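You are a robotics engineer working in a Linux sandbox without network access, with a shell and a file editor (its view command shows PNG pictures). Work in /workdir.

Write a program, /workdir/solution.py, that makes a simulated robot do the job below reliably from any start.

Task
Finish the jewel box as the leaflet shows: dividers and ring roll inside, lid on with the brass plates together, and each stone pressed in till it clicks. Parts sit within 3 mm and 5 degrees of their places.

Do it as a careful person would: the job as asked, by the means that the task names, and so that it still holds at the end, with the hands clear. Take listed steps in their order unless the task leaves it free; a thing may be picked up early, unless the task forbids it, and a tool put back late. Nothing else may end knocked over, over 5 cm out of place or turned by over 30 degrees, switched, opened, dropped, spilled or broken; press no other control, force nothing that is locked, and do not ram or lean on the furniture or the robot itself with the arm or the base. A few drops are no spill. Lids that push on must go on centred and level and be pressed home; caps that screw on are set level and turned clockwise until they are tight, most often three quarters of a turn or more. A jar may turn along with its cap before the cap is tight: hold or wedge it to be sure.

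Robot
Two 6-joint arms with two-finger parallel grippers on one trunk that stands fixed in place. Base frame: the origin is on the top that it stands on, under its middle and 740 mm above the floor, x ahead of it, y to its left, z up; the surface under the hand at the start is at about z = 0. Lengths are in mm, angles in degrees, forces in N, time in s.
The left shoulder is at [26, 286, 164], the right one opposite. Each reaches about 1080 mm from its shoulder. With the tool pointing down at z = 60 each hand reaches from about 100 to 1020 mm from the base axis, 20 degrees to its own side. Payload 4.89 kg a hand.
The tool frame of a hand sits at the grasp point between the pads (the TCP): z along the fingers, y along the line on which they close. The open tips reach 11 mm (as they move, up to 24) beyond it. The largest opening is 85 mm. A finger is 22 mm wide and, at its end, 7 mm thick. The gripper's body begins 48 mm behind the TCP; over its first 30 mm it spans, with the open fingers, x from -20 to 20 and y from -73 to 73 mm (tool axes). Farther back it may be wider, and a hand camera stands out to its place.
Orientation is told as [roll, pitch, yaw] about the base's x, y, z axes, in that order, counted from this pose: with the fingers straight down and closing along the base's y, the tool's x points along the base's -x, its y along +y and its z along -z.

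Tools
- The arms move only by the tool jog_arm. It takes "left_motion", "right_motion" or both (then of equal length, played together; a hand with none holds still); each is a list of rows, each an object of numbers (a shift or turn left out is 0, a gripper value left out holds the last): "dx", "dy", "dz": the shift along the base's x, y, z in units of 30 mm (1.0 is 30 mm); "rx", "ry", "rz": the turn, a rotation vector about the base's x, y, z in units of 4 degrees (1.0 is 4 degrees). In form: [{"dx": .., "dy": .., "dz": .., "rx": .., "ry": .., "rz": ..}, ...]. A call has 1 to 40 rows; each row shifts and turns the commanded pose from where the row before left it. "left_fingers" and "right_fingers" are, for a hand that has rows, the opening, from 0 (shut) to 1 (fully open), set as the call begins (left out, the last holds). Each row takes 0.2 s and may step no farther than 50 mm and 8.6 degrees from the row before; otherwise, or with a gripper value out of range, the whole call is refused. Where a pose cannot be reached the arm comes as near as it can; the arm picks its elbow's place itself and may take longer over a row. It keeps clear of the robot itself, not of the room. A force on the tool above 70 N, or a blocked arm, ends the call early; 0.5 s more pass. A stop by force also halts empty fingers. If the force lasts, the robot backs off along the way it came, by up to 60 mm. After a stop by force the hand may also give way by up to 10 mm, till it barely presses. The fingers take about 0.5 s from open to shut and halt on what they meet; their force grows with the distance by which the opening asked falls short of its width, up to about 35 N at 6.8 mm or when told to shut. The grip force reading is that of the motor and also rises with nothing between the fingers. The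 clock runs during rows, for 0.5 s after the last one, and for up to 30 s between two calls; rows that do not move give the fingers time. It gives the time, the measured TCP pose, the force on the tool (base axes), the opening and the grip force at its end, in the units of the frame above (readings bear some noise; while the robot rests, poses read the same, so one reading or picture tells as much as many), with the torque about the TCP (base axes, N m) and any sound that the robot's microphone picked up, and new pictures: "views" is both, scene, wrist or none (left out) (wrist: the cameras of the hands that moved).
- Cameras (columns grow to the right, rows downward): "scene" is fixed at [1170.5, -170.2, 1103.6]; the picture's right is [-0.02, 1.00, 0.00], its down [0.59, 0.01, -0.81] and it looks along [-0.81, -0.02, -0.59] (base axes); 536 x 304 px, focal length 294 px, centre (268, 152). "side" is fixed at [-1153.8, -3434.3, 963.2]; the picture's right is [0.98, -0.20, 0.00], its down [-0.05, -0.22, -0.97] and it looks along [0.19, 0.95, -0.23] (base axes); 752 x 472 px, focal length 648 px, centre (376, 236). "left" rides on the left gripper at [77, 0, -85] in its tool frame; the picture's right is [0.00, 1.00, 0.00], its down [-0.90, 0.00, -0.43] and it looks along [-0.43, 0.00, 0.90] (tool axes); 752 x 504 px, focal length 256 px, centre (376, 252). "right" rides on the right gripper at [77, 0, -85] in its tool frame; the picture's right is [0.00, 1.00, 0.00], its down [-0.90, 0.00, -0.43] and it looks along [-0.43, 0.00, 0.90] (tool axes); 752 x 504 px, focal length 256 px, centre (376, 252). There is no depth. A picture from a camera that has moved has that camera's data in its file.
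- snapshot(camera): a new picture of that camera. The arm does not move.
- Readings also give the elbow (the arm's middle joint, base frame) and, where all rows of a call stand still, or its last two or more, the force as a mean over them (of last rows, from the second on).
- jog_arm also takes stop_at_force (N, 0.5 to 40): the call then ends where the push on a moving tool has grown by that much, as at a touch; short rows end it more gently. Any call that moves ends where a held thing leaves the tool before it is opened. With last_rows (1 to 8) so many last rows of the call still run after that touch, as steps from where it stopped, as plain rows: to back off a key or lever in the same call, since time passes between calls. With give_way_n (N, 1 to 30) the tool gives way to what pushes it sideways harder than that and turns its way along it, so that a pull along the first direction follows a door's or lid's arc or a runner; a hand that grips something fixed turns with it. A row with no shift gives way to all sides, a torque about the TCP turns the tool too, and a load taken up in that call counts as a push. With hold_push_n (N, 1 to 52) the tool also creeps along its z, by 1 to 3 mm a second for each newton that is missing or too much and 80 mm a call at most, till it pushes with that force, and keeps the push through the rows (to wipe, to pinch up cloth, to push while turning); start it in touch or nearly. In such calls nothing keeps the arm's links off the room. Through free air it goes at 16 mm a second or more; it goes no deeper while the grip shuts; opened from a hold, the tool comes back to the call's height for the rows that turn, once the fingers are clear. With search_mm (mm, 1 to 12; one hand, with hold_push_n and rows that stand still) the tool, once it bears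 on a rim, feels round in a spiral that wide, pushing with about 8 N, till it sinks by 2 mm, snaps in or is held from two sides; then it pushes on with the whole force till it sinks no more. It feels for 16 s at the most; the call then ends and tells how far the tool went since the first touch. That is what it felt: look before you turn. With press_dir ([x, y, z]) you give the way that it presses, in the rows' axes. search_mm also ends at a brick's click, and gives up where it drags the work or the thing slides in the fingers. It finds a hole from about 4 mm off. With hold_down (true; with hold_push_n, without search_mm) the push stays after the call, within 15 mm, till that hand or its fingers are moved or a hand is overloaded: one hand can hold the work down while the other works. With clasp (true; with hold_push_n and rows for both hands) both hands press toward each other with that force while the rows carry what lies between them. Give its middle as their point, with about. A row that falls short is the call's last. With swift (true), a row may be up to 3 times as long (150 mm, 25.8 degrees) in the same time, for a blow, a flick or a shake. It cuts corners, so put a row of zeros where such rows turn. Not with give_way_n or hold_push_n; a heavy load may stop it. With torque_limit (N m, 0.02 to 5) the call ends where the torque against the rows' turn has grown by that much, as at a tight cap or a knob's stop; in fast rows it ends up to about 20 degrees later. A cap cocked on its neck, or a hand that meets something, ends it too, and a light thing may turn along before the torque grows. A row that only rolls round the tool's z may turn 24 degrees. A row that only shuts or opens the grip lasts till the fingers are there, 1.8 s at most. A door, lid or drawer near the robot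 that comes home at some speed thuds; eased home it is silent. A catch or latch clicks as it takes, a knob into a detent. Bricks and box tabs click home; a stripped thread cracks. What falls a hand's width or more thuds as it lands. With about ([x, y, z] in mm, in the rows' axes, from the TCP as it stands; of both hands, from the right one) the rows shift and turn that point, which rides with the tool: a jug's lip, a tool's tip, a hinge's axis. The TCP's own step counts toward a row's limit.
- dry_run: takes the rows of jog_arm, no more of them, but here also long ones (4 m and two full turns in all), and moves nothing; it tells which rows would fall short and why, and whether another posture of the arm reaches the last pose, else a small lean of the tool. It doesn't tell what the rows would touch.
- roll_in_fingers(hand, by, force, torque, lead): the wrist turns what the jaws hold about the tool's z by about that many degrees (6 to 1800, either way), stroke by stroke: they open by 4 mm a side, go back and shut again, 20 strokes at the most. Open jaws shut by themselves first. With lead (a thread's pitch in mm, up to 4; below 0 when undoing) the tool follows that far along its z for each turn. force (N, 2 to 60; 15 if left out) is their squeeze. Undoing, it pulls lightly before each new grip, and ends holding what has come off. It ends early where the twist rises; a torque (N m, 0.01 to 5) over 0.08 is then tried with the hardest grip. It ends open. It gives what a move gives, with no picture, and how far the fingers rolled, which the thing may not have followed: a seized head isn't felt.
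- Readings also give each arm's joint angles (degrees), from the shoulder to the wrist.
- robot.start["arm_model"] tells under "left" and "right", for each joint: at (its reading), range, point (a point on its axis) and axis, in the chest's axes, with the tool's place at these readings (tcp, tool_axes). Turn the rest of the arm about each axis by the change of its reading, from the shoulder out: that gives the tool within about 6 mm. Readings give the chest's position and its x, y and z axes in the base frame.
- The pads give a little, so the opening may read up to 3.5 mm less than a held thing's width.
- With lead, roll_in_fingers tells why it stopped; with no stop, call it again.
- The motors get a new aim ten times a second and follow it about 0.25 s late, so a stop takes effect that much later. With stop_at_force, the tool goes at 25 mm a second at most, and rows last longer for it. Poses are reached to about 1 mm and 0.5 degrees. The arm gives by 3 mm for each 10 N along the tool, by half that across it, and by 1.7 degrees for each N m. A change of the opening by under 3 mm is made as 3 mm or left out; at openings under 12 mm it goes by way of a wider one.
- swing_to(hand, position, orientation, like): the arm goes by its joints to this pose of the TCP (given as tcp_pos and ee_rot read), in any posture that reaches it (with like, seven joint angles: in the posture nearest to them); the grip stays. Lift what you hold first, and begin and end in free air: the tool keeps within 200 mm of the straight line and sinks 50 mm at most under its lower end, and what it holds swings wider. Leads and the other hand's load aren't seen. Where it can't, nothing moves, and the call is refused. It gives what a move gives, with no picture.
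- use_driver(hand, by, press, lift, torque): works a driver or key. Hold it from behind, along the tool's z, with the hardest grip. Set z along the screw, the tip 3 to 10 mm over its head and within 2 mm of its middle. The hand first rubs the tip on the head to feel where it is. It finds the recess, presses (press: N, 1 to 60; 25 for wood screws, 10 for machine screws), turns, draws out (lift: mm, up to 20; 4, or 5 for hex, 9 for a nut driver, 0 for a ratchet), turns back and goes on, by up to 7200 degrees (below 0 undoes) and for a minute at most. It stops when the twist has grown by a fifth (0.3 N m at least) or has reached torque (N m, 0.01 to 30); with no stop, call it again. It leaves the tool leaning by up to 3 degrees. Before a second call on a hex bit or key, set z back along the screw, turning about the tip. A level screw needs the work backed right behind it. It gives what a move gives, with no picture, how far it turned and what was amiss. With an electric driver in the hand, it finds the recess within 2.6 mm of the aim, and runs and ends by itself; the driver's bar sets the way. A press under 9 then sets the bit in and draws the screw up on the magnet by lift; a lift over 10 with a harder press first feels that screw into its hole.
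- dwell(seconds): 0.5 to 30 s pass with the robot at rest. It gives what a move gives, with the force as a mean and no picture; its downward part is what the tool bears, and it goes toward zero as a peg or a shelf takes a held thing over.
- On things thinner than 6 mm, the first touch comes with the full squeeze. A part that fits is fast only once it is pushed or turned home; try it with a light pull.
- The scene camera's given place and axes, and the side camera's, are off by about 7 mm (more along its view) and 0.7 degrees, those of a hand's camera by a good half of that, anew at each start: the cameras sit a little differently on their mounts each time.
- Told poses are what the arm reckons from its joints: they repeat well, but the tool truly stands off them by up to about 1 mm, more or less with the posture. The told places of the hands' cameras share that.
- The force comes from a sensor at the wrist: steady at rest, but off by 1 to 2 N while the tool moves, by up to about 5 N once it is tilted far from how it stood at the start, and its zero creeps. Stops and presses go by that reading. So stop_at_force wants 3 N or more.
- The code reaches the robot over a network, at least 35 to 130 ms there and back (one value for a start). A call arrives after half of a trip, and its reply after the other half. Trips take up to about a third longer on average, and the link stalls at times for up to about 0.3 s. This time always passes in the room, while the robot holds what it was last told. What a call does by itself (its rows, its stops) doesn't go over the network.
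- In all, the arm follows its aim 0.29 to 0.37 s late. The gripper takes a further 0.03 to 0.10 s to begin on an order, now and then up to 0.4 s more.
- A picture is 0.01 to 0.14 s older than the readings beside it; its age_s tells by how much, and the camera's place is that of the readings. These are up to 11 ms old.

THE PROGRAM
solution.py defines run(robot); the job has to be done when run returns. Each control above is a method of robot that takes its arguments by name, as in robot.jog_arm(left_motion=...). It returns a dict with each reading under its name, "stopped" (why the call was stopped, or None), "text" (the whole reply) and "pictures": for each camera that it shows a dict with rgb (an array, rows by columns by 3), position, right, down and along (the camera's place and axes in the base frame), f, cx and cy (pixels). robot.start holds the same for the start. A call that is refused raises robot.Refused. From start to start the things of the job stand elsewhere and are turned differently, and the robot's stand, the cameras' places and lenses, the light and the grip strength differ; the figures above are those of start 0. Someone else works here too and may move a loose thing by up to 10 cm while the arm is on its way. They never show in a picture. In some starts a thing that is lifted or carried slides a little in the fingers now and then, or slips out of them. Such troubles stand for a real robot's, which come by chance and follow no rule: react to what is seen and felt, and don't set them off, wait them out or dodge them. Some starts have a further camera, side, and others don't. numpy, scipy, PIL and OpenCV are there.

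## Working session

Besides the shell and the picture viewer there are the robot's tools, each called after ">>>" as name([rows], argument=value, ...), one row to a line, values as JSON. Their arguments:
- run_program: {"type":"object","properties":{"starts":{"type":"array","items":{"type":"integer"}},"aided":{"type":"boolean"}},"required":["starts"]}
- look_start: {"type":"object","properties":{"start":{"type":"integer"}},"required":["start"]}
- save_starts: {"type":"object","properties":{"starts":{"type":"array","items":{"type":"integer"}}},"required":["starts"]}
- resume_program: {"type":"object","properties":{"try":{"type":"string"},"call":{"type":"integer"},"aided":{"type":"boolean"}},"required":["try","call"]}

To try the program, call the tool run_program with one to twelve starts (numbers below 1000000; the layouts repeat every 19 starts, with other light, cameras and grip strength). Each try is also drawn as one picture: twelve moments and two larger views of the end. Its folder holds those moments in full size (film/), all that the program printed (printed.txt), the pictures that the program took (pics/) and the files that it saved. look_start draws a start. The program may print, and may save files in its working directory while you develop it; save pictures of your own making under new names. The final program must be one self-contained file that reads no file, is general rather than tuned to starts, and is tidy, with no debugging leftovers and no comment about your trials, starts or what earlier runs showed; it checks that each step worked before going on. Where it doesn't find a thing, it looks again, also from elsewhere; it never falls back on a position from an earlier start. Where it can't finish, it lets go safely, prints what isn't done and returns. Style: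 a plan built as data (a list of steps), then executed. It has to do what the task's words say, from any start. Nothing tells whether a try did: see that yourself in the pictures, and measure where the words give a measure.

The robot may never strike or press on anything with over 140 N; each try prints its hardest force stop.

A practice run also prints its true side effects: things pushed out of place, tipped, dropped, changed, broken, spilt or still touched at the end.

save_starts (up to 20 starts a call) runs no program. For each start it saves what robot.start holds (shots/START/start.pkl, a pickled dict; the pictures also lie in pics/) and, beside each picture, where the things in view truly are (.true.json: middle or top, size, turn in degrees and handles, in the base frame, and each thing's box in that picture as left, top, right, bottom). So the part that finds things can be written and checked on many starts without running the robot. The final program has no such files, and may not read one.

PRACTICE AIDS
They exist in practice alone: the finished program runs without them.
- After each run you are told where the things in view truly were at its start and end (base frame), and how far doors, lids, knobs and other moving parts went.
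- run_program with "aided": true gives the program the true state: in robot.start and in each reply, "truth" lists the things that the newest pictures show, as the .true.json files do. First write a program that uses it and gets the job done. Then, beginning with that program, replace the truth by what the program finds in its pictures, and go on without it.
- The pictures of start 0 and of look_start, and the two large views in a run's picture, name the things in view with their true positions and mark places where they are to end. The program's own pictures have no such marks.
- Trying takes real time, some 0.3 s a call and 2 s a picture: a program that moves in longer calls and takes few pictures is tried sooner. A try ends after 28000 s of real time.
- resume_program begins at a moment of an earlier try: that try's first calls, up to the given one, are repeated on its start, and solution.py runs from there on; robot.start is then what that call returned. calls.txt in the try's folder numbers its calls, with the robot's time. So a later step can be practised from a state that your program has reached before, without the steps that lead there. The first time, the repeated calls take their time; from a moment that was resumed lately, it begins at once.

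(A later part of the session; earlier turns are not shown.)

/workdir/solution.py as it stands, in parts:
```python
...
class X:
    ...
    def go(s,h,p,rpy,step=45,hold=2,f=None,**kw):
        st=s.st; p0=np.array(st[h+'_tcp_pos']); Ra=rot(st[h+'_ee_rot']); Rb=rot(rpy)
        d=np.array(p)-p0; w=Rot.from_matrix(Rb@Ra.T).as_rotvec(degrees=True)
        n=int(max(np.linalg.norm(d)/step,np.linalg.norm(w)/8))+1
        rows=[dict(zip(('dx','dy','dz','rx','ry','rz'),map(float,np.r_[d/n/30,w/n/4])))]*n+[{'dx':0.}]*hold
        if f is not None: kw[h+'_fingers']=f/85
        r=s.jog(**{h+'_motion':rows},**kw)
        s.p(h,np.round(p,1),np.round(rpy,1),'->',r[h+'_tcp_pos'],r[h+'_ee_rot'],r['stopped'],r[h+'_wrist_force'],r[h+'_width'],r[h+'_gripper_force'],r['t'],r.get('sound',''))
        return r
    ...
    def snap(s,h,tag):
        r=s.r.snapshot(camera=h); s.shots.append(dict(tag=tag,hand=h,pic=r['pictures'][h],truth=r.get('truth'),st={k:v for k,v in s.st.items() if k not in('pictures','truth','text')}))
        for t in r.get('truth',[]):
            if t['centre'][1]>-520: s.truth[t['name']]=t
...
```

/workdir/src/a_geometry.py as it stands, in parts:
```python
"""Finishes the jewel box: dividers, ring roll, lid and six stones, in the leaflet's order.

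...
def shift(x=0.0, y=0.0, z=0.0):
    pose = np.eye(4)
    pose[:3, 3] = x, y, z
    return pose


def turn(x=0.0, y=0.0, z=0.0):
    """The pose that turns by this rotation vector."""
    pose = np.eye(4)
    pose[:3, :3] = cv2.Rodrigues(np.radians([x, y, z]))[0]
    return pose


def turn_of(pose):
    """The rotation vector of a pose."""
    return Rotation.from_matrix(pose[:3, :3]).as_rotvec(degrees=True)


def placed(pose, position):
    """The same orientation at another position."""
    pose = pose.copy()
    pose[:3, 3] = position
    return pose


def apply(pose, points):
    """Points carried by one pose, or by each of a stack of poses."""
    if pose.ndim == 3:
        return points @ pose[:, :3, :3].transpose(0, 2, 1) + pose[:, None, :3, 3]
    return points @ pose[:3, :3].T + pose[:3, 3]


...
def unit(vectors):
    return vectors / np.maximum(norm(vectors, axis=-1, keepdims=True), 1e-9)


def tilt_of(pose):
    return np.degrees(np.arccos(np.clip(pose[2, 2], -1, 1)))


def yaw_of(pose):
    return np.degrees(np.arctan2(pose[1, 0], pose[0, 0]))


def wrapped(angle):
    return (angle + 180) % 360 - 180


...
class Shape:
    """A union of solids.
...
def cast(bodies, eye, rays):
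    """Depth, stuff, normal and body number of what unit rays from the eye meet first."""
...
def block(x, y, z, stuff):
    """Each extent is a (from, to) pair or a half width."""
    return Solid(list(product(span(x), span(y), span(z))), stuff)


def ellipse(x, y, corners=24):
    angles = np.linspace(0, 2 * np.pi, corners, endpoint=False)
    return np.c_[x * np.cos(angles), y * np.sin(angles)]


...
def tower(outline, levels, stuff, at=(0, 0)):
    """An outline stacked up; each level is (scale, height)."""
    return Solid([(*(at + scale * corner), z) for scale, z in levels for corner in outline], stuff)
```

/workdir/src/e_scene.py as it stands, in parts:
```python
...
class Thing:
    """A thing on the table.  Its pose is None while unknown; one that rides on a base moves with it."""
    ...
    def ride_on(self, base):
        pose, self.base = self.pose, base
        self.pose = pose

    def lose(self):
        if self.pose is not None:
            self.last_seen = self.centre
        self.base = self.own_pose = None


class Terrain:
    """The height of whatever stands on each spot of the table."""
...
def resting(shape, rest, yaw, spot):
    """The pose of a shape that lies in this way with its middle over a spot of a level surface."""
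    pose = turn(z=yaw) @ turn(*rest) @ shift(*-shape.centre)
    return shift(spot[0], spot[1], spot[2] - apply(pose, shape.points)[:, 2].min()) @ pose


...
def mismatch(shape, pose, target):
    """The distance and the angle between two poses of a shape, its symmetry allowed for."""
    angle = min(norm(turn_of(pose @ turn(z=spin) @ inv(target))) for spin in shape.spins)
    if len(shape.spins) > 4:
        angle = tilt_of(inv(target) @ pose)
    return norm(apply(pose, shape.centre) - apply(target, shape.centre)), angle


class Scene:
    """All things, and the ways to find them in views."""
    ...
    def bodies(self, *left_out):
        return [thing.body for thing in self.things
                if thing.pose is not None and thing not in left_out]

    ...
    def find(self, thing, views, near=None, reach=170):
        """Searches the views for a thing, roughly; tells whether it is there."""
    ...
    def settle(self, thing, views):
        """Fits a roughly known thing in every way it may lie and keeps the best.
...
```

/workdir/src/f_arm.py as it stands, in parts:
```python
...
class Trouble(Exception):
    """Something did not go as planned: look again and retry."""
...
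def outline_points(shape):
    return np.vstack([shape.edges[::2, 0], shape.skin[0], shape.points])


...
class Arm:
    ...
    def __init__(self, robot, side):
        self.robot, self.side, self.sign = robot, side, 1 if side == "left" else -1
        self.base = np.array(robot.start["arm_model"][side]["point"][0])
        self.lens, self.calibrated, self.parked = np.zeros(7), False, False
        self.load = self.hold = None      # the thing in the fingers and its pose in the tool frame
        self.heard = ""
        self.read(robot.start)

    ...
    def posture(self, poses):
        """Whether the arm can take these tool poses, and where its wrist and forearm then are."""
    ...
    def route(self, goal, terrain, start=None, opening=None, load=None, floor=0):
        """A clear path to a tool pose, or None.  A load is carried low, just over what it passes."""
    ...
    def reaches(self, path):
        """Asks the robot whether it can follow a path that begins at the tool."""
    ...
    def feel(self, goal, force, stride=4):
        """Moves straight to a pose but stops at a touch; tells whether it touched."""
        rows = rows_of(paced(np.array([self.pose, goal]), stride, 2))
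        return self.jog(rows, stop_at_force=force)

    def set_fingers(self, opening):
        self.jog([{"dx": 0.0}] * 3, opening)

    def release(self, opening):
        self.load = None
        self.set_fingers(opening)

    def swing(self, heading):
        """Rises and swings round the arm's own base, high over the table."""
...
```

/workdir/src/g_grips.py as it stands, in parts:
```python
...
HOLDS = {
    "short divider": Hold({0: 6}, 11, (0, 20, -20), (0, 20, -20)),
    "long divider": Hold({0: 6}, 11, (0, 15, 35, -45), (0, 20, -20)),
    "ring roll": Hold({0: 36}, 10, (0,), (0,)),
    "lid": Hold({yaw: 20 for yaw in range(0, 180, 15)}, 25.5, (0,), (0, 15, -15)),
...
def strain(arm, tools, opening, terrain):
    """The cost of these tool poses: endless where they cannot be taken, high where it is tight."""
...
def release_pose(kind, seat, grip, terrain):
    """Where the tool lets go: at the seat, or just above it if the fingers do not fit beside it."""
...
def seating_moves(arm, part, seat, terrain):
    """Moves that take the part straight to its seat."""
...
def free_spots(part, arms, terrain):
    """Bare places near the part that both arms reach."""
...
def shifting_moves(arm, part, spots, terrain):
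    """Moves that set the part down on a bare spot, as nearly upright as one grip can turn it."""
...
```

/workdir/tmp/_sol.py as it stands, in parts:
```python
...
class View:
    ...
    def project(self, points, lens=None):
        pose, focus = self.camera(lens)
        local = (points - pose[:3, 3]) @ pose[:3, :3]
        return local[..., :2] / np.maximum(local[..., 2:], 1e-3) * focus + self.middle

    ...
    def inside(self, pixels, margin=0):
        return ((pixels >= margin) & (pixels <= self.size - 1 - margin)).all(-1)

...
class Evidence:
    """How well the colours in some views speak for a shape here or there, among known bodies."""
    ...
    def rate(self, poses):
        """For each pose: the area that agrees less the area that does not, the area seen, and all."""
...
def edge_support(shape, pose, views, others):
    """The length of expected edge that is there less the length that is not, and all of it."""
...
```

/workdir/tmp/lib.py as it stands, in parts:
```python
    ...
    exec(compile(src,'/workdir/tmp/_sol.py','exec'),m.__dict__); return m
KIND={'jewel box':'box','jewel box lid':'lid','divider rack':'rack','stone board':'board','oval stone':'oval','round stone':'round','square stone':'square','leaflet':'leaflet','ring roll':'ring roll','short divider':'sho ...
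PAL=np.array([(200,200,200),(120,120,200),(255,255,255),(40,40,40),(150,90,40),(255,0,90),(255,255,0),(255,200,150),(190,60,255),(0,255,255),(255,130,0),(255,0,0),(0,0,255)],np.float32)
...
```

```bash
cd /workdir/src; cat > h_eyes.py <<'E'


# ---------------------------------------------------------------- moving about and looking

MAST = Shape([tower(ellipse(48, 48), [(1, 0), (1, 55)], "black"), block((-150, 45), 20, (0, 900), "black")])
ARM_FOOT = Shape([tower(ellipse(76, 76), [(1, 0), (1, 100)], "black"),
                  tower(ellipse(62, 62), [(1, 0), (1, 235)], "black")])
SURVEY = [(440, 250, 0), (440, -200, 0), (280, -230, 12), (270, 90, 12)]   # TCP x, y and pitch
SLOTS = 26


class Station:
    """The two arms, of which one works at a time, and what their cameras have seen."""

    def __init__(self, robot):
        self.arms = [Arm(robot, "left"), Arm(robot, "right")]
        self.arm = self.arms[0]
        self.fixtures = [(MAST, shift())] + [(ARM_FOOT, shift(*arm.base)) for arm in self.arms]
        kinds = ["box", "leaflet", "lid", "tray", "bead", "board", "rack", "long divider",
                 "short divider", "ring roll"] + [kind for kind, cups in CUPS.items() for _ in cups]
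        self.scene = Scene([Thing(kind) for kind in kinds])

    def thing(self, kind):
        return next(thing for thing in self.scene.things if thing.kind == kind)

    def terrain(self, *left_out):
        return Terrain(self.scene.bodies(self.arm.load, *left_out) + self.fixtures)

    def way_to(self, goal, fingers=None, terrain=None):
        arm = self.arm
        load = apply(arm.hold, outline_points(arm.load.shape)) if arm.load else None
        path = arm.route(goal, terrain or self.terrain(), opening=fingers, load=load,
                         floor=0 if arm.load else min(115, max(arm.pose[2, 3], goal[2, 3])))
        return path if path is not None and arm.reaches(path) else None

    def travel(self, goal, fingers=None):
        path = self.way_to(goal, fingers)
        if path is None:
            raise Trouble("there is no clear way for the hand")
        self.arm.follow(path, fingers=fingers)

    def park(self, arm):
        if not arm.parked:
            arm.swing(160 * arm.sign)
            arm.parked = True

    def use(self, arm):
        """Parks the other arm behind the robot and brings this one out."""
        self.park(next(other for other in self.arms if other is not arm))
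        self.arm = arm
        if arm.parked:
            arm.swing(-25 * arm.sign)
            arm.parked = False

    def look(self):
        """Takes a picture and follows up anything that is no longer where it was."""
        view = self.arm.look()
        for thing in self.scene.things:
            if thing.pose is not None and thing.base is None and thing is not self.arm.load:
                self.scene.follow(thing, view)
        return view

    def look_at(self, thing, slant, earlier=(), facing=None):
        """A close view of a thing, at a slant from the vertical and from a new side."""
        arm, target, small = self.arm, thing.centre, thing.shape.radius < 25
        terrain, others = self.terrain(), self.scene.bodies(thing, thing.base) + self.fixtures
        pitch = min(0, 25.4 + (12 if small else -6) - slant)
        options = []
        for yaw, distance in product(range(0, 360, 15), np.array([170, 215, 280]) + thing.shape.radius / 3):
            sight = (turn(z=yaw) @ turn(y=-slant))[:3, 2]
            tool = turn(z=yaw) @ turn(y=pitch) @ DOWN
            tool = placed(tool, target + distance * sight - apply(tool, MOUNT[:3, 3]))
            hidden = cast(others, target + distance * sight, -sight[None])[0][0] < distance - 12
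            again = sum(max(0, unit(view.eye - target) @ sight - 0.7) for view in earlier)
            askew = 0 if facing is None else 1 - abs(np.cos(np.radians(yaw - facing)))
            options.append((tool, 400 * hidden + 900 * again + 900 * askew + distance))
        tools = np.array([tool for tool, _ in options])
        spins = arm.posture(np.array([arm.pose, *tools])).spin
        costs = (strain(arm, shift(z=-18) @ tools, 85, terrain) + [cost for _, cost in options] +
                 abs(spins[1:] - spins[0]) / 3 + norm((tools - arm.pose)[:, :3, 3], axis=1) / 5)
        for k in np.argsort(costs)[:12]:
            path = self.way_to(tools[k], 85, terrain) if costs[k] < np.inf else None
            if path is not None:
                arm.follow(path, fingers=85)
                return self.look()
        raise Trouble(f"the {thing.name} cannot be looked at")

    def survey(self, second_look=False):
        """Looks over the whole table and finds whatever is not known."""
        arm, views = self.arm, []
        arm.go(placed(arm.pose, [*arm.pose[:2, 3], HIGH]), fingers=85)
        for x, y, pitch in SURVEY:
            tool = shift(x, y * arm.sign, HIGH) @ turn(z=-20 * arm.sign) @ turn(y=pitch) @ DOWN
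            if second_look:
                tool = shift(30, -60 * arm.sign, -20) @ tool @ turn(z=-50 * arm.sign)
            path = self.way_to(tool)
            if path is not None:
                arm.follow(path)
                views.append(self.look())
        self.search(views)
        if not arm.calibrated and self.thing("box").pose is not None:
            self.calibrate(views)
            for thing in self.scene.things:
                if thing.base is None and thing.kind != "box":
                    thing.lose()
            self.search(views)

    def search(self, views):
        box = self.thing("box")
        for thing in self.scene.things:
            if thing.pose is not None or thing.base is not None:
                continue
            if thing.kind == "leaflet" and box.pose is not None:
                self.scene.find(thing, views, box.centre, 520)
            elif not (thing.kind.endswith("divider") and self.find_in_rack(thing, views)):
                if self.scene.find(thing, views) and thing.kind in ("box", "lid", "rack", "board"):
                    self.scene.settle(thing, views)

    def find_in_rack(self, divider, views):
        """Tries the divider in either slot of the rack; tells whether it stands there."""
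        rack, shape = self.thing("rack"), divider.shape
        if rack.pose is None:
            return False
        others = self.scene.bodies(divider)
        taken = [thing.own_pose[1, 3] for thing in self.scene.things
                 if thing.base is rack and thing is not divider]
        poses = [rack.pose @ shift(x, y, 4) for x in range(-12, 13, 3) for y in (SLOTS, -SLOTS)
                 if all(y * other < 0 for other in taken)]
        pose = max(poses, key=lambda pose: edge_support(shape, pose, views, others)[0])
        ways = [fit([(shape, pose @ turn(z=spin))], views, others, (5, 0.5, 0.5, 1, 0.3, 0.5),
                    (3, 2, 1.5), rack.pose)[0] for spin in (0, 180)[:3 - len(shape.spins)]]
        supports = [edge_support(shape, pose, views, others) for pose in ways]
        best = np.argmax([support for support, _ in supports])
        if supports[best][0] < -0.12 * supports[best][1]:
            return False
        divider.base = rack
        divider.pose = ways[best]
        return True

    def calibrate(self, views=()):
        """Learns how the camera sits on the hand by looking at the box from several sides."""
        box, close = self.thing("box"), []
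        for slant, side in ((32, 90), (8, 0), (32, 90), (25, 0)):
            close.append(self.look_at(box, slant, close, yaw_of(box.pose) + side))
        things = [thing for thing in (box, self.thing("lid")) if thing.pose is not None]
        views = close + list(views)
        for _ in range(2):
            poses = fit([thing.body for thing in things], views, self.scene.bodies(*things), LEVEL,
                        (9, 6, 4, 2.5, 1.5), calibrate=True)
            for thing, pose in zip(things, poses):
                thing.pose = pose
        if not any(thing.base is box for thing in self.scene.things):
            self.scene.settle(box, views)
        self.arm.calibrated = True

    def refit(self, thing, views, play=NEARLY_LEVEL):
        """Fits a known thing closely; gives the share of its edges that are there."""
        others = self.scene.bodies(thing)
        pose = fit([thing.body], views, others, play, (5, 3, 1.5))[0]
        support, total = edge_support(thing.shape, pose, views, others)
        thing.pose = pose
        return support / max(total, 1) + 0.35

    def inspect(self, part):
        """Looks at a part closely, from as many sides as it takes to tell how it lies."""
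        rack, views = self.thing("rack"), []
        for slant in (0, 48, 48, 48):
            facing = yaw_of(part.pose) + 90 if part.kind.endswith("divider") else None
            views.append(self.look_at(part, slant, views, facing if len(views) < 2 else None))
            if part.pose is None:
                raise Trouble(f"the {part.name} is not where it was")
            if part.base is rack:
                self.refit(rack, views)
                if not self.find_in_rack(part, views):
                    part.lose()
                    raise Trouble(f"the {part.name} is not in the rack")
                if len(views) > (part.kind == "long divider"):
                    break
            else:
                quality, lead = self.scene.settle(part, views)
                if quality < 0.2:
                    part.lose()
                    raise Trouble(f"the {part.name} is not where it was")
                if lead > 60 and len(views) > (part.kind != "lid"):
                    break
        return views
E
cat >> e_scene.py <<'E'

    def follow(self, thing, view):
        """Checks a thing against a new view, and searches near by if it has been moved."""
        if not view.inside(view.project(thing.centre), 10):
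            return
        riders = [other for other in self.things if other.root is thing]
        evidence, pose = Evidence(thing.shape, [view], self.bodies(*riders)), thing.pose
        score, seen, whole = (value[0] for value in evidence.rate(pose[None]))
        if seen < 0.6 * whole or score > 0.35 * seen or thing.kind == "leaflet":
            return
        thing.last_seen, thing.pose = thing.centre, None
        if self.find(thing, [view], thing.last_seen):
            if evidence.rate(thing.pose[None])[0][0] < score + 0.15 * seen:
                thing.pose = pose
        elif score > -0.3 * seen:
            thing.pose = pose
E
cat > i_job.py <<'E'


# ---------------------------------------------------------------- the job

Step = namedtuple("Step", "kind base seat entry")    # entry: height over the seat at which it goes in
PLAN = [
    Step("short divider", "box", shift(CROSSING, 0, FLOOR) @ turn(z=90), RIM - FLOOR),
    Step("long divider", "box", shift(0, 0, FLOOR), RIM - FLOOR),
    Step("ring roll", "box", shift(26.5, 25, FLOOR), RIM - FLOOR),
    Step("lid", "box", shift(0, 0, LID_FOOT), RIM - LID_FOOT),
    *[Step(kind, "lid", shift(x, y, LID_TOP), 4.5) for kind, cups in CUPS.items() for x, y in cups],
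]
ATTEMPTS = 10


class Job(Station):
    """Carries out the steps of the plan."""

    def __init__(self, robot):
        super().__init__(robot)
        self.seated = []

    def seat_of(self, step):
        base = self.thing(step.base)
        if base.pose is None:
            raise Trouble(f"the {base.name} is not where it was")
        return base.pose @ step.seat

    def part_for(self, step):
        """The loose part of the step's kind that is nearest to its seat; looks for it if need be."""
        for second_look in (False, True, None):
            parts = [thing for thing in self.scene.things if thing.kind == step.kind and
                     thing not in self.seated and thing.pose is not None]
            if parts and self.thing(step.base).pose is not None:
                return min(parts, key=lambda part: norm(part.centre - self.seat_of(step)[:3, 3]))
            if second_look is not None:
                self.survey(second_look)
        raise Trouble(f"the {step.kind} or the {step.base} is not to be seen")

    def moves_for(self, arm, part, step):
        """The arm's ways to bring the part on, cheapest first."""
        terrain, moves = self.terrain(part), []
        if tilt_of(part.pose) < 6:
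            moves = seating_moves(arm, part, self.seat_of(step), terrain)
        detours = shifting_moves(arm, part, free_spots(part, self.arms, terrain), terrain)
        moves += [move._replace(cost=move.cost + 200) for move in detours]
        return sorted(moves, key=lambda move: move.cost)

    def choose_arm(self, part, step, shunned):
        def cost(arm):
            moves = self.moves_for(arm, part, step)
            return (moves[0].cost if moves else 2000) + 70 * (arm is not self.arm) + 300 * shunned.count(arm)

        self.use(min(self.arms, key=cost))
        if not self.arm.calibrated:
            self.arm.set_fingers(85)
            self.calibrate()

    def choose_move(self, part, step):
        """The cheapest move that the robot says it can make, and the way to its start."""
        arm, terrain, tried = self.arm, self.terrain(), []
        for move in self.moves_for(arm, part, step):
            grasp, put = part.pose @ move.grip.tool, move.goal @ move.grip.tool
            if any(norm(grasp - other) < 0.01 for other in tried) or len(tried) > 25:
                continue
            way = arm.route(self.above(part, move), terrain, opening=move.opening, floor=0)
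            carry = arm.route(shift(z=50) @ put, self.terrain(part), shift(z=25) @ grasp, move.grip.width)
            if way is None or carry is None:
                continue
            if arm.reaches(np.array([*way[::4], way[-1], grasp, *carry[::4], carry[-1], put])):
                return move, way
            tried.append(grasp)
        raise Trouble(f"the {part.name} is out of reach")

    @staticmethod
    def above(part, move):
        return part.pose @ move.grip.tool @ shift(z=-(22 + part.shape.size[2]))

    def pick(self, part, move, way, views):
        arm = self.arm
        arm.follow(way, fingers=move.opening)
        before = part.pose
        view = self.look()
        if part.pose is None or mismatch(part.shape, part.pose, before)[0] > 3:
            raise Trouble(f"the {part.name} has moved")
        if self.refit(part, [view] + views[:1], (3, 3, 1, 0.2, 0.2, 3)) < 0.2:
            raise Trouble(f"the {part.name} has moved")
        grasp, above = part.pose @ move.grip.tool, self.above(part, move)
        arm.aim(above)
        if arm.feel(grasp, 8, 5):
            arm.go(above)
            raise Trouble(f"the fingers met something at the {part.name}")
        arm.aim(grasp)
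        off = (inv(arm.pose) @ grasp)[:3, 3]
        arm.set_fingers(0)
        if abs(arm.opening - move.grip.width) > 3:
            arm.set_fingers(move.opening)
            arm.go(above)
            raise Trouble(f"the fingers missed the {part.name}")
        part.ride_on(None)
        arm.load, arm.hold = part, shift(off[0], 0, off[2]) @ inv(move.grip.tool)
        arm.go(shift(z=18) @ arm.pose, 12)
        self.check_hold(self.look())

    def check_hold(self, view):
        """Sees how the part sits in the fingers."""
        arm, part = self.arm, self.arm.load
        pose = fit([(part.shape, view.tool @ arm.hold)], [view], self.scene.bodies(part),
                   (3, 0.5, 3, 0.5, 5, 0.5), frame=view.tool)[0]
        return inv(view.tool) @ pose

    def set_down(self, move):
        arm = self.arm
        tool = move.goal @ inv(arm.hold)
        self.travel(shift(z=18) @ tool)
        arm.feel(shift(z=-1) @ tool, 4, 2)
        arm.release(move.opening)
        arm.go(arm.pose @ shift(z=-45), 25)

    def line_up(self, step, tool_at):
        """Brings the held part over its seat, as seen from there."""
        arm, base = self.arm, self.thing(step.base)
        height = step.entry + 14
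        if step.kind == "lid":
            tool = tool_at(height + 6)
            back = 118 - apply(inv(tool) @ base.pose, base.shape.points)[:, 0].max()
            ways = (self.way_to(tool @ shift(-back, aside)) for aside in (0, 110, -110))
            arm.follow(next((way for way in ways if way is not None), [arm.pose] * 2))
        else:
            self.travel(tool_at(height))
        for _ in range(4):
            before, view = tool_at(height), self.look()
            self.seat_of(step)
            self.check_hold(view)
            if self.refit(base, [view]) < 0.3:
                raise Trouble(f"the {base.name} is not where it was")
            if norm((tool_at(height) - before)[:3, 3]) < 4 or step.kind == "lid":
                break
            self.travel(tool_at(height))
        if step.kind == "lid":
            self.travel(tool_at(height))
        arm.aim(tool_at(step.entry + 3))

    def seat(self, step, part, move):
        arm = self.arm
        spin = inv(self.seat_of(step)) @ move.goal
        spin = turn(z=min(part.shape.spins, key=lambda angle: abs(wrapped(angle - yaw_of(spin)))))

        def tool_at(height):
            return shift(z=height) @ self.seat_of(step) @ spin @ inv(arm.hold)

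        self.line_up(step, tool_at)
        if step.kind == "ring roll":
            grip = move.grip._replace(tool=inv(arm.hold))
            arm.feel(release_pose(part.kind, self.seat_of(step) @ spin, grip, self.terrain()), 5, 2)
        else:
            arm.feel(tool_at(-4), 6, 2)
            if (arm.pose - tool_at(0))[2, 3] > 2.8:
                raise Trouble(f"the {part.name} does not go in")
        arm.heard = ""
        if step.base == "lid":
            arm.feel(shift(z=-10) @ arm.pose, 22, 1)
            arm.go(tool_at(0))
        arm.release(arm.opening + 9)
        arm.go(shift(z=step.entry + 30) @ arm.pose, 25)
        part.pose = self.seat_of(step) @ spin

    def confirm(self, step, part):
        """Looks whether the part sits where it belongs."""
        base = self.thing(step.base)
        part.ride_on(base)
        views = [self.look_at(part, 12)]
        self.refit(base, views)
        self.refit(part, views, (5, 5, 1, 1, 1, 5))
        distance, angle = mismatch(part.shape, part.pose, self.seat_of(step))
        return distance < 2.5 and angle < 4

    def recover(self):
        """Empties the hand and lifts it clear."""
        arm, part = self.arm, self.arm.load
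        if part and arm.opening < 3:
            arm.load = None
            part.lose()
        arm.go(shift(z=45) @ arm.pose, 20)
        if arm.load:
            terrain = self.terrain()
            spot = free_spots(part, self.arms, terrain)[0]
            self.set_down(Move(0, None, arm.opening + 14, resting(part.shape, UPRIGHT, yaw_of(part.pose), spot), False))

    def perform(self, step):
        shunned = []
        for _ in range(ATTEMPTS):
            try:
                part = self.part_for(step)
                self.choose_arm(part, step, shunned)
                views = self.inspect(part)
                try:
                    move, way = self.choose_move(part, step)
                except Trouble:
                    shunned.append(self.arm)
                    raise
                self.pick(part, move, way, views)
                if not move.final:
                    self.set_down(move)
                    continue
                self.seat(step, part, move)
                if self.confirm(step, part):
                    self.seated.append(part)
                    return True
                part.ride_on(None)
            except Trouble as trouble:
                print(f"{step.kind}: {trouble}")
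                self.recover()
        return False


def run(robot):
    job = Job(robot)
    job.use(job.arms[0])
    job.survey()
    for number, step in enumerate(PLAN):
        if not job.perform(step):
            print("Not done:", ", ".join(left.kind for left in PLAN[number:]))
            break
    job.arm.swing(20 * job.arm.sign)
E
cat > z_debug.py <<'E'


# ======== dev harness (never in the final file)
import pickle as _pk, time as _tm, traceback as _tb, builtins as _bi
_KIND={'jewel box':'box','jewel box lid':'lid','divider rack':'rack','stone board':'board','oval stone':'oval','round stone':'round','square stone':'square','ring roll':'ring roll','short divider':'short divider','long divider':'long divider'}
_LOG=[None]; _REC=[]; _ST={'t':0,'n':0,'pic':0,'truth':[],'job':None}; _SNAP=[]
def _log(*a): _bi.print(f"[{_ST['n']} p{_ST['pic']} t{_ST['t']:.0f}]",*a,file=_LOG[0],flush=True)
def print(*a): _bi.print(*a); _log('PRINT',*a)
def _err(th,pose=None):
    pose=th.pose if pose is None else pose
    if pose is None: return 'None'
    c=apply(pose,th.shape.centre); ts=[t for t in _ST['truth'] if _KIND.get(t['name'])==th.kind]
    s=f"{c.round(1).tolist()} y{yaw_of(pose):.1f} T{tilt_of(pose):.1f}"
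    if not ts: return s
    t=min(ts,key=lambda t:norm(c-t['centre'])); y=min((wrapped(yaw_of(pose)+sp-t['yaw']) for sp in th.shape.spins),key=abs)
    return s+f" ERR {(c-t['centre']).round(1).tolist()} y{y:.1f} trueT{t['tilt']}"
def _state(job): return dict(things=[(t.kind,None if t.own_pose is None else t.own_pose.copy(),None if t.base is None else job.scene.things.index(t.base)) for t in job.scene.things],lens={a.side:a.lens.copy() for a in job.arms},side=job.arm.side,load=job.scene.things.index(job.arm.load) if job.arm.load else None,hold=job.arm.hold,opening=job.arm.opening)
class _Proxy:
    def __init__(s,r): s._r=r; s.start=r.start; s.Refused=r.Refused
    def __getattr__(s,name):
        def call(**kw):
            try: rep=getattr(s._r,name)(**kw)
            except s.Refused as e:
                _REC.append((name,kw,str(e))); _log('REFUSED',name,e); raise
            _ST['n']+=1; _ST['t']=rep.get('t',_ST['t']); rec=dict(rep)
            if rep.get('pictures'):
                _ST['pic']+=1; _ST['truth']=rep.get('truth',[]); rec['state']=_state(_ST['job']); rec['no']=_ST['pic']
                rec['pictures']={k:dict(p,rgb=cv2.imencode('.png',p['rgb'])[1]) for k,p in rep['pictures'].items()}
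            _REC.append((name,kw,rec))
            if name=='jog_arm' and (rep['stopped'] or 'stop_at_force' in kw or 'hold_push_n' in kw or rep.get('heard')):
                h='left' if 'left_motion' in kw else 'right'
                _log('   jog',{k:v for k,v in kw.items() if 'motion' not in k},rep[h+'_tcp_pos'],'F',rep[h+'_wrist_force'],'w',rep[h+'_width'],(rep['stopped'] or '')[:110],rep.get('heard',''))
            if name=='dry_run' and 'short' in rep['text']: _log('   dry',rep['text'][:170])
            return rep
        return call
def _wrap(cls,name,fmt):
    if not hasattr(cls,name): return
    f=getattr(cls,name)
    def g(s,*a,**k):
        r=f(s,*a,**k); m=fmt(s,r,*a)
        if m: _log(name,m)
        return r
    setattr(cls,name,g)
_wrap(Scene,'find',lambda s,r,t,v,*a:f"{t.kind} v{len(v)} {r} {_err(t)}" if len(v)<3 or not r else None)
_wrap(Scene,'settle',lambda s,r,t,v,*a:f"{t.kind} v{len(v)} {np.round(r,2)} {_err(t)}")
_wrap(Station,'refit',lambda s,r,t,v,*a:f"{t.kind} {np.round(r,2)} {_err(t)}")
_wrap(Station,'find_in_rack',lambda s,r,t,v:f"{t.kind} v{len(v)} {r} {_err(t)}")
_wrap(Station,'calibrate',lambda s,r,*a:f"{s.arm.side} {s.arm.lens.round(2)} {_err(s.thing('box'))}")
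_wrap(Job,'choose_move',lambda s,r,p,*a:f"{p.kind} {s.arm.side} cost {r[0].cost:.0f} final {r[0].final} open {r[0].opening} tooltilt {180-tilt_of(p.pose@r[0].grip.tool):.0f}")
_wrap(Job,'confirm',lambda s,r,st,p:f"{p.kind} {r} {np.round(mismatch(p.shape,p.pose,s.seat_of(st)),1) if p.pose is not None else None}")
def _hold(s,r,v,*a):
    p=s.arm.load; c=p.shape.centre; r=s.arm.hold if r is None else r
    return f"{p.kind} d {(apply(r,c)-apply(s.arm.hold,c)).round(1)} {turn_of(r@inv(s.arm.hold)).round(1)} w{s.arm.opening} held: {_err(p,v.tool@s.arm.hold)}"
_wrap(Job,'check_hold',_hold)
_init=Job.__init__
def _i(s,*a): _ST['job']=s; _init(s,*a)
Job.__init__=_i
_run=run
def run(robot):
    _LOG[0]=open('log.txt','w'); t0=_tm.process_time(); t1=_tm.time()
    try: _run(_Proxy(robot))
    except BaseException:
        _log(_tb.format_exc()); _bi.print(_tb.format_exc()[-500:])
    _log('END cpu',round(_tm.process_time()-t0),'wall',round(_tm.time()-t1))
    _pk.dump(({k:v for k,v in robot.start.items() if k!='pictures'},_REC),open('rec.pkl','wb'))
E
cat > ../build.sh <<'E'
#!/bin/sh
# build.sh [final]
cd /workdir/src
if [ "$1" = final ]; then cat [a-y]_*.py > ../solution.py; else cat [a-z]_*.py > ../solution.py; fi
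python -m py_compile ../solution.py && wc -l ../solution.py; rm -rf ../__pycache__
E
chmod +x ../build.sh; ../build.sh; df -h /workdir | tail -1; free -g | head -2
```

```text
1696 ../solution.py
/dev/vda        252G  2.0G   80G   3% /
               total        used        free      shared  buff/cache   available
Mem:               3           0           3           0           0           3
```

>>> run_program(starts=[0], aided=true)

```text
start 0: the program ran to its end; ended at 7 s after 1 calls; force stops 0; side effects: none; picture: runs/008_start0/film.png
truly, at the start (base frame, mm): jewel box middle [365.0, 87.0, 21.0], turned -160.0 degrees; short divider middle [394.0, 314.0, 17.0], turned -106.0 degrees; long divider middle [444.0, 300.0, 17.0], turned -106.0 degrees; ring roll middle [194.0, 144.0, 12.0], turned 101.0 degrees; jewel box lid middle [435.0, -199.0, 23.0], turned -92.0 degrees; oval stone middle [413.0, -333.0, 8.0], turned -126.0 degrees; leaflet middle [611.0, 0.0, 133.0], turned -88.0 degrees; scrap tray middle [415.0, -590.0, 11.0], turned -90.0 degrees; divider rack middle [419.0, 307.0, 6.0], turned -106.0 degrees; leaflet middle [617.0, -790.0, 133.0], turned -90.0 degrees
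truly, at the end (base frame, mm): jewel box middle [365.0, 87.0, 21.0], turned -160.0 degrees; short divider middle [394.0, 314.0, 17.0], turned -106.0 degrees; long divider middle [444.0, 300.0, 17.0], turned -106.0 degrees; ring roll middle [194.0, 144.0, 12.0], turned 101.0 degrees; jewel box lid middle [435.0, -199.0, 23.0], turned -92.0 degrees; oval stone middle [413.0, -333.0, 8.0], turned -126.0 degrees; leaflet middle [611.0, 0.0, 133.0], turned -88.0 degrees; divider rack middle [419.0, 307.0, 6.0], turned -106.0 degrees
ading - first)) @
        ^^^^^^^^^^^^^^^^^^^^^^^^^^^^^^^^^^^^^^^^^^^^^^^^^^^^^^^^^^^
        placed(pose, [radius + min(2 * s, 1) * (450 - radius), 0, top[2, 3] + s * (HIGH - top[2, 3])])
        ^^^^^^^^^^^^^^^^^^^^^^^^^^^^^^^^^^^^^^^^^^^^^^^^^^^^^^^^^^^^^^^^^^^^^^^^^^^^^^^^^^^^^^^^^^^^^^
        for s, pose in zip(share, level)])
        ^^^^^^^^^^^^^^^^^^^^^^^^^^^^^^^^^^
  File "solution.py", line 1033, in follow
    raise Trouble("the arm fell short")
<run_path>.Trouble: the arm fell short
```

```bash
cd /workdir && ls src tmp runs && wc -l src/* && cat build.sh && cat runs/008_start0/log.txt runs/008_start0/calls.txt | head -50
```

```text
runs:
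002_start0
003_start0
003_start1
003_start2
003_start3
003_start4
003_start5
003_start6
003_start7
003_start8
003_start9
004_start10
004_start11
004_start12
004_start13
004_start14
004_start15
004_start16
004_start17
004_start18
005_start4
006_start4
007_start13
008_start0

src:
a_geometry.py
b_things.py
c_views.py
d_fit.py
e_scene.py
f_arm.py
g_grips.py
h_eyes.py
i_job.py
z_debug.py

tmp:
_sol.py
a.png
b.png
cal4.npy
cal_survey.pkl
col.pkl
dev.py
explore_head.py
fit0.py
lab.py
lab2.py
lib.py
lidpose.npy
meas.py
meas2.py
meas3.py
mont.py
scenes0.png
scenes1.png
t_leaf.py
t_survey.py
truth.pkl
v1.py
  200 src/a_geometry.py
  102 src/b_things.py
  175 src/c_views.py
  187 src/d_fit.py
  199 src/e_scene.py
  210 src/f_arm.py
  147 src/g_grips.py
  186 src/h_eyes.py
  225 src/i_job.py
   65 src/z_debug.py
 1696 total
#!/bin/sh
# build.sh [final]
cd /workdir/src
if [ "$1" = final ]; then cat [a-y]_*.py > ../solution.py; else cat [a-z]_*.py > ../solution.py; fi
python -m py_compile ../solution.py && wc -l ../solution.py; rm -rf ../__pycache__
[1 p0 t7] Traceback (most recent call last):
  File "solution.py", line 1692, in run
    try: _run(_Proxy(robot))
         ~~~~^^^^^^^^^^^^^^^
  File "solution.py", line 1625, in run
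    job.use(job.arms[0])
    ~~~~~~~^^^^^^^^^^^^^
  File "solution.py", line 1269, in use
    self.park(next(other for other in self.arms if other is not arm))
    ~~~~~~~~~^^^^^^^^^^^^^^^^^^^^^^^^^^^^^^^^^^^^^^^^^^^^^^^^^^^^^^^^
  File "solution.py", line 1264, in park
    arm.swing(160 * arm.sign)
    ~~~~~~~~~^^^^^^^^^^^^^^^^
  File "solution.py", line 1067, in swing
    self.follow([self.pose] + [
    ~~~~~~~~~~~^^^^^^^^^^^^^^^^
        shift(*self.base) @ turn(z=first + s * (heading - first)) @
        ^^^^^^^^^^^^^^^^^^^^^^^^^^^^^^^^^^^^^^^^^^^^^^^^^^^^^^^^^^^
        placed(pose, [radius + min(2 * s, 1) * (450 - radius), 0, top[2, 3] + s * (HIGH - top[2, 3])])
        ^^^^^^^^^^^^^^^^^^^^^^^^^^^^^^^^^^^^^^^^^^^^^^^^^^^^^^^^^^^^^^^^^^^^^^^^^^^^^^^^^^^^^^^^^^^^^^
        for s, pose in zip(share, level)])
        ^^^^^^^^^^^^^^^^^^^^^^^^^^^^^^^^^^
  File "solution.py", line 1033, in follow
    raise Trouble("the arm fell short")
<run_path>.Trouble: the arm fell short

[1 p0 t7] END cpu 0 wall 5
1 7.3 s jog_arm
```

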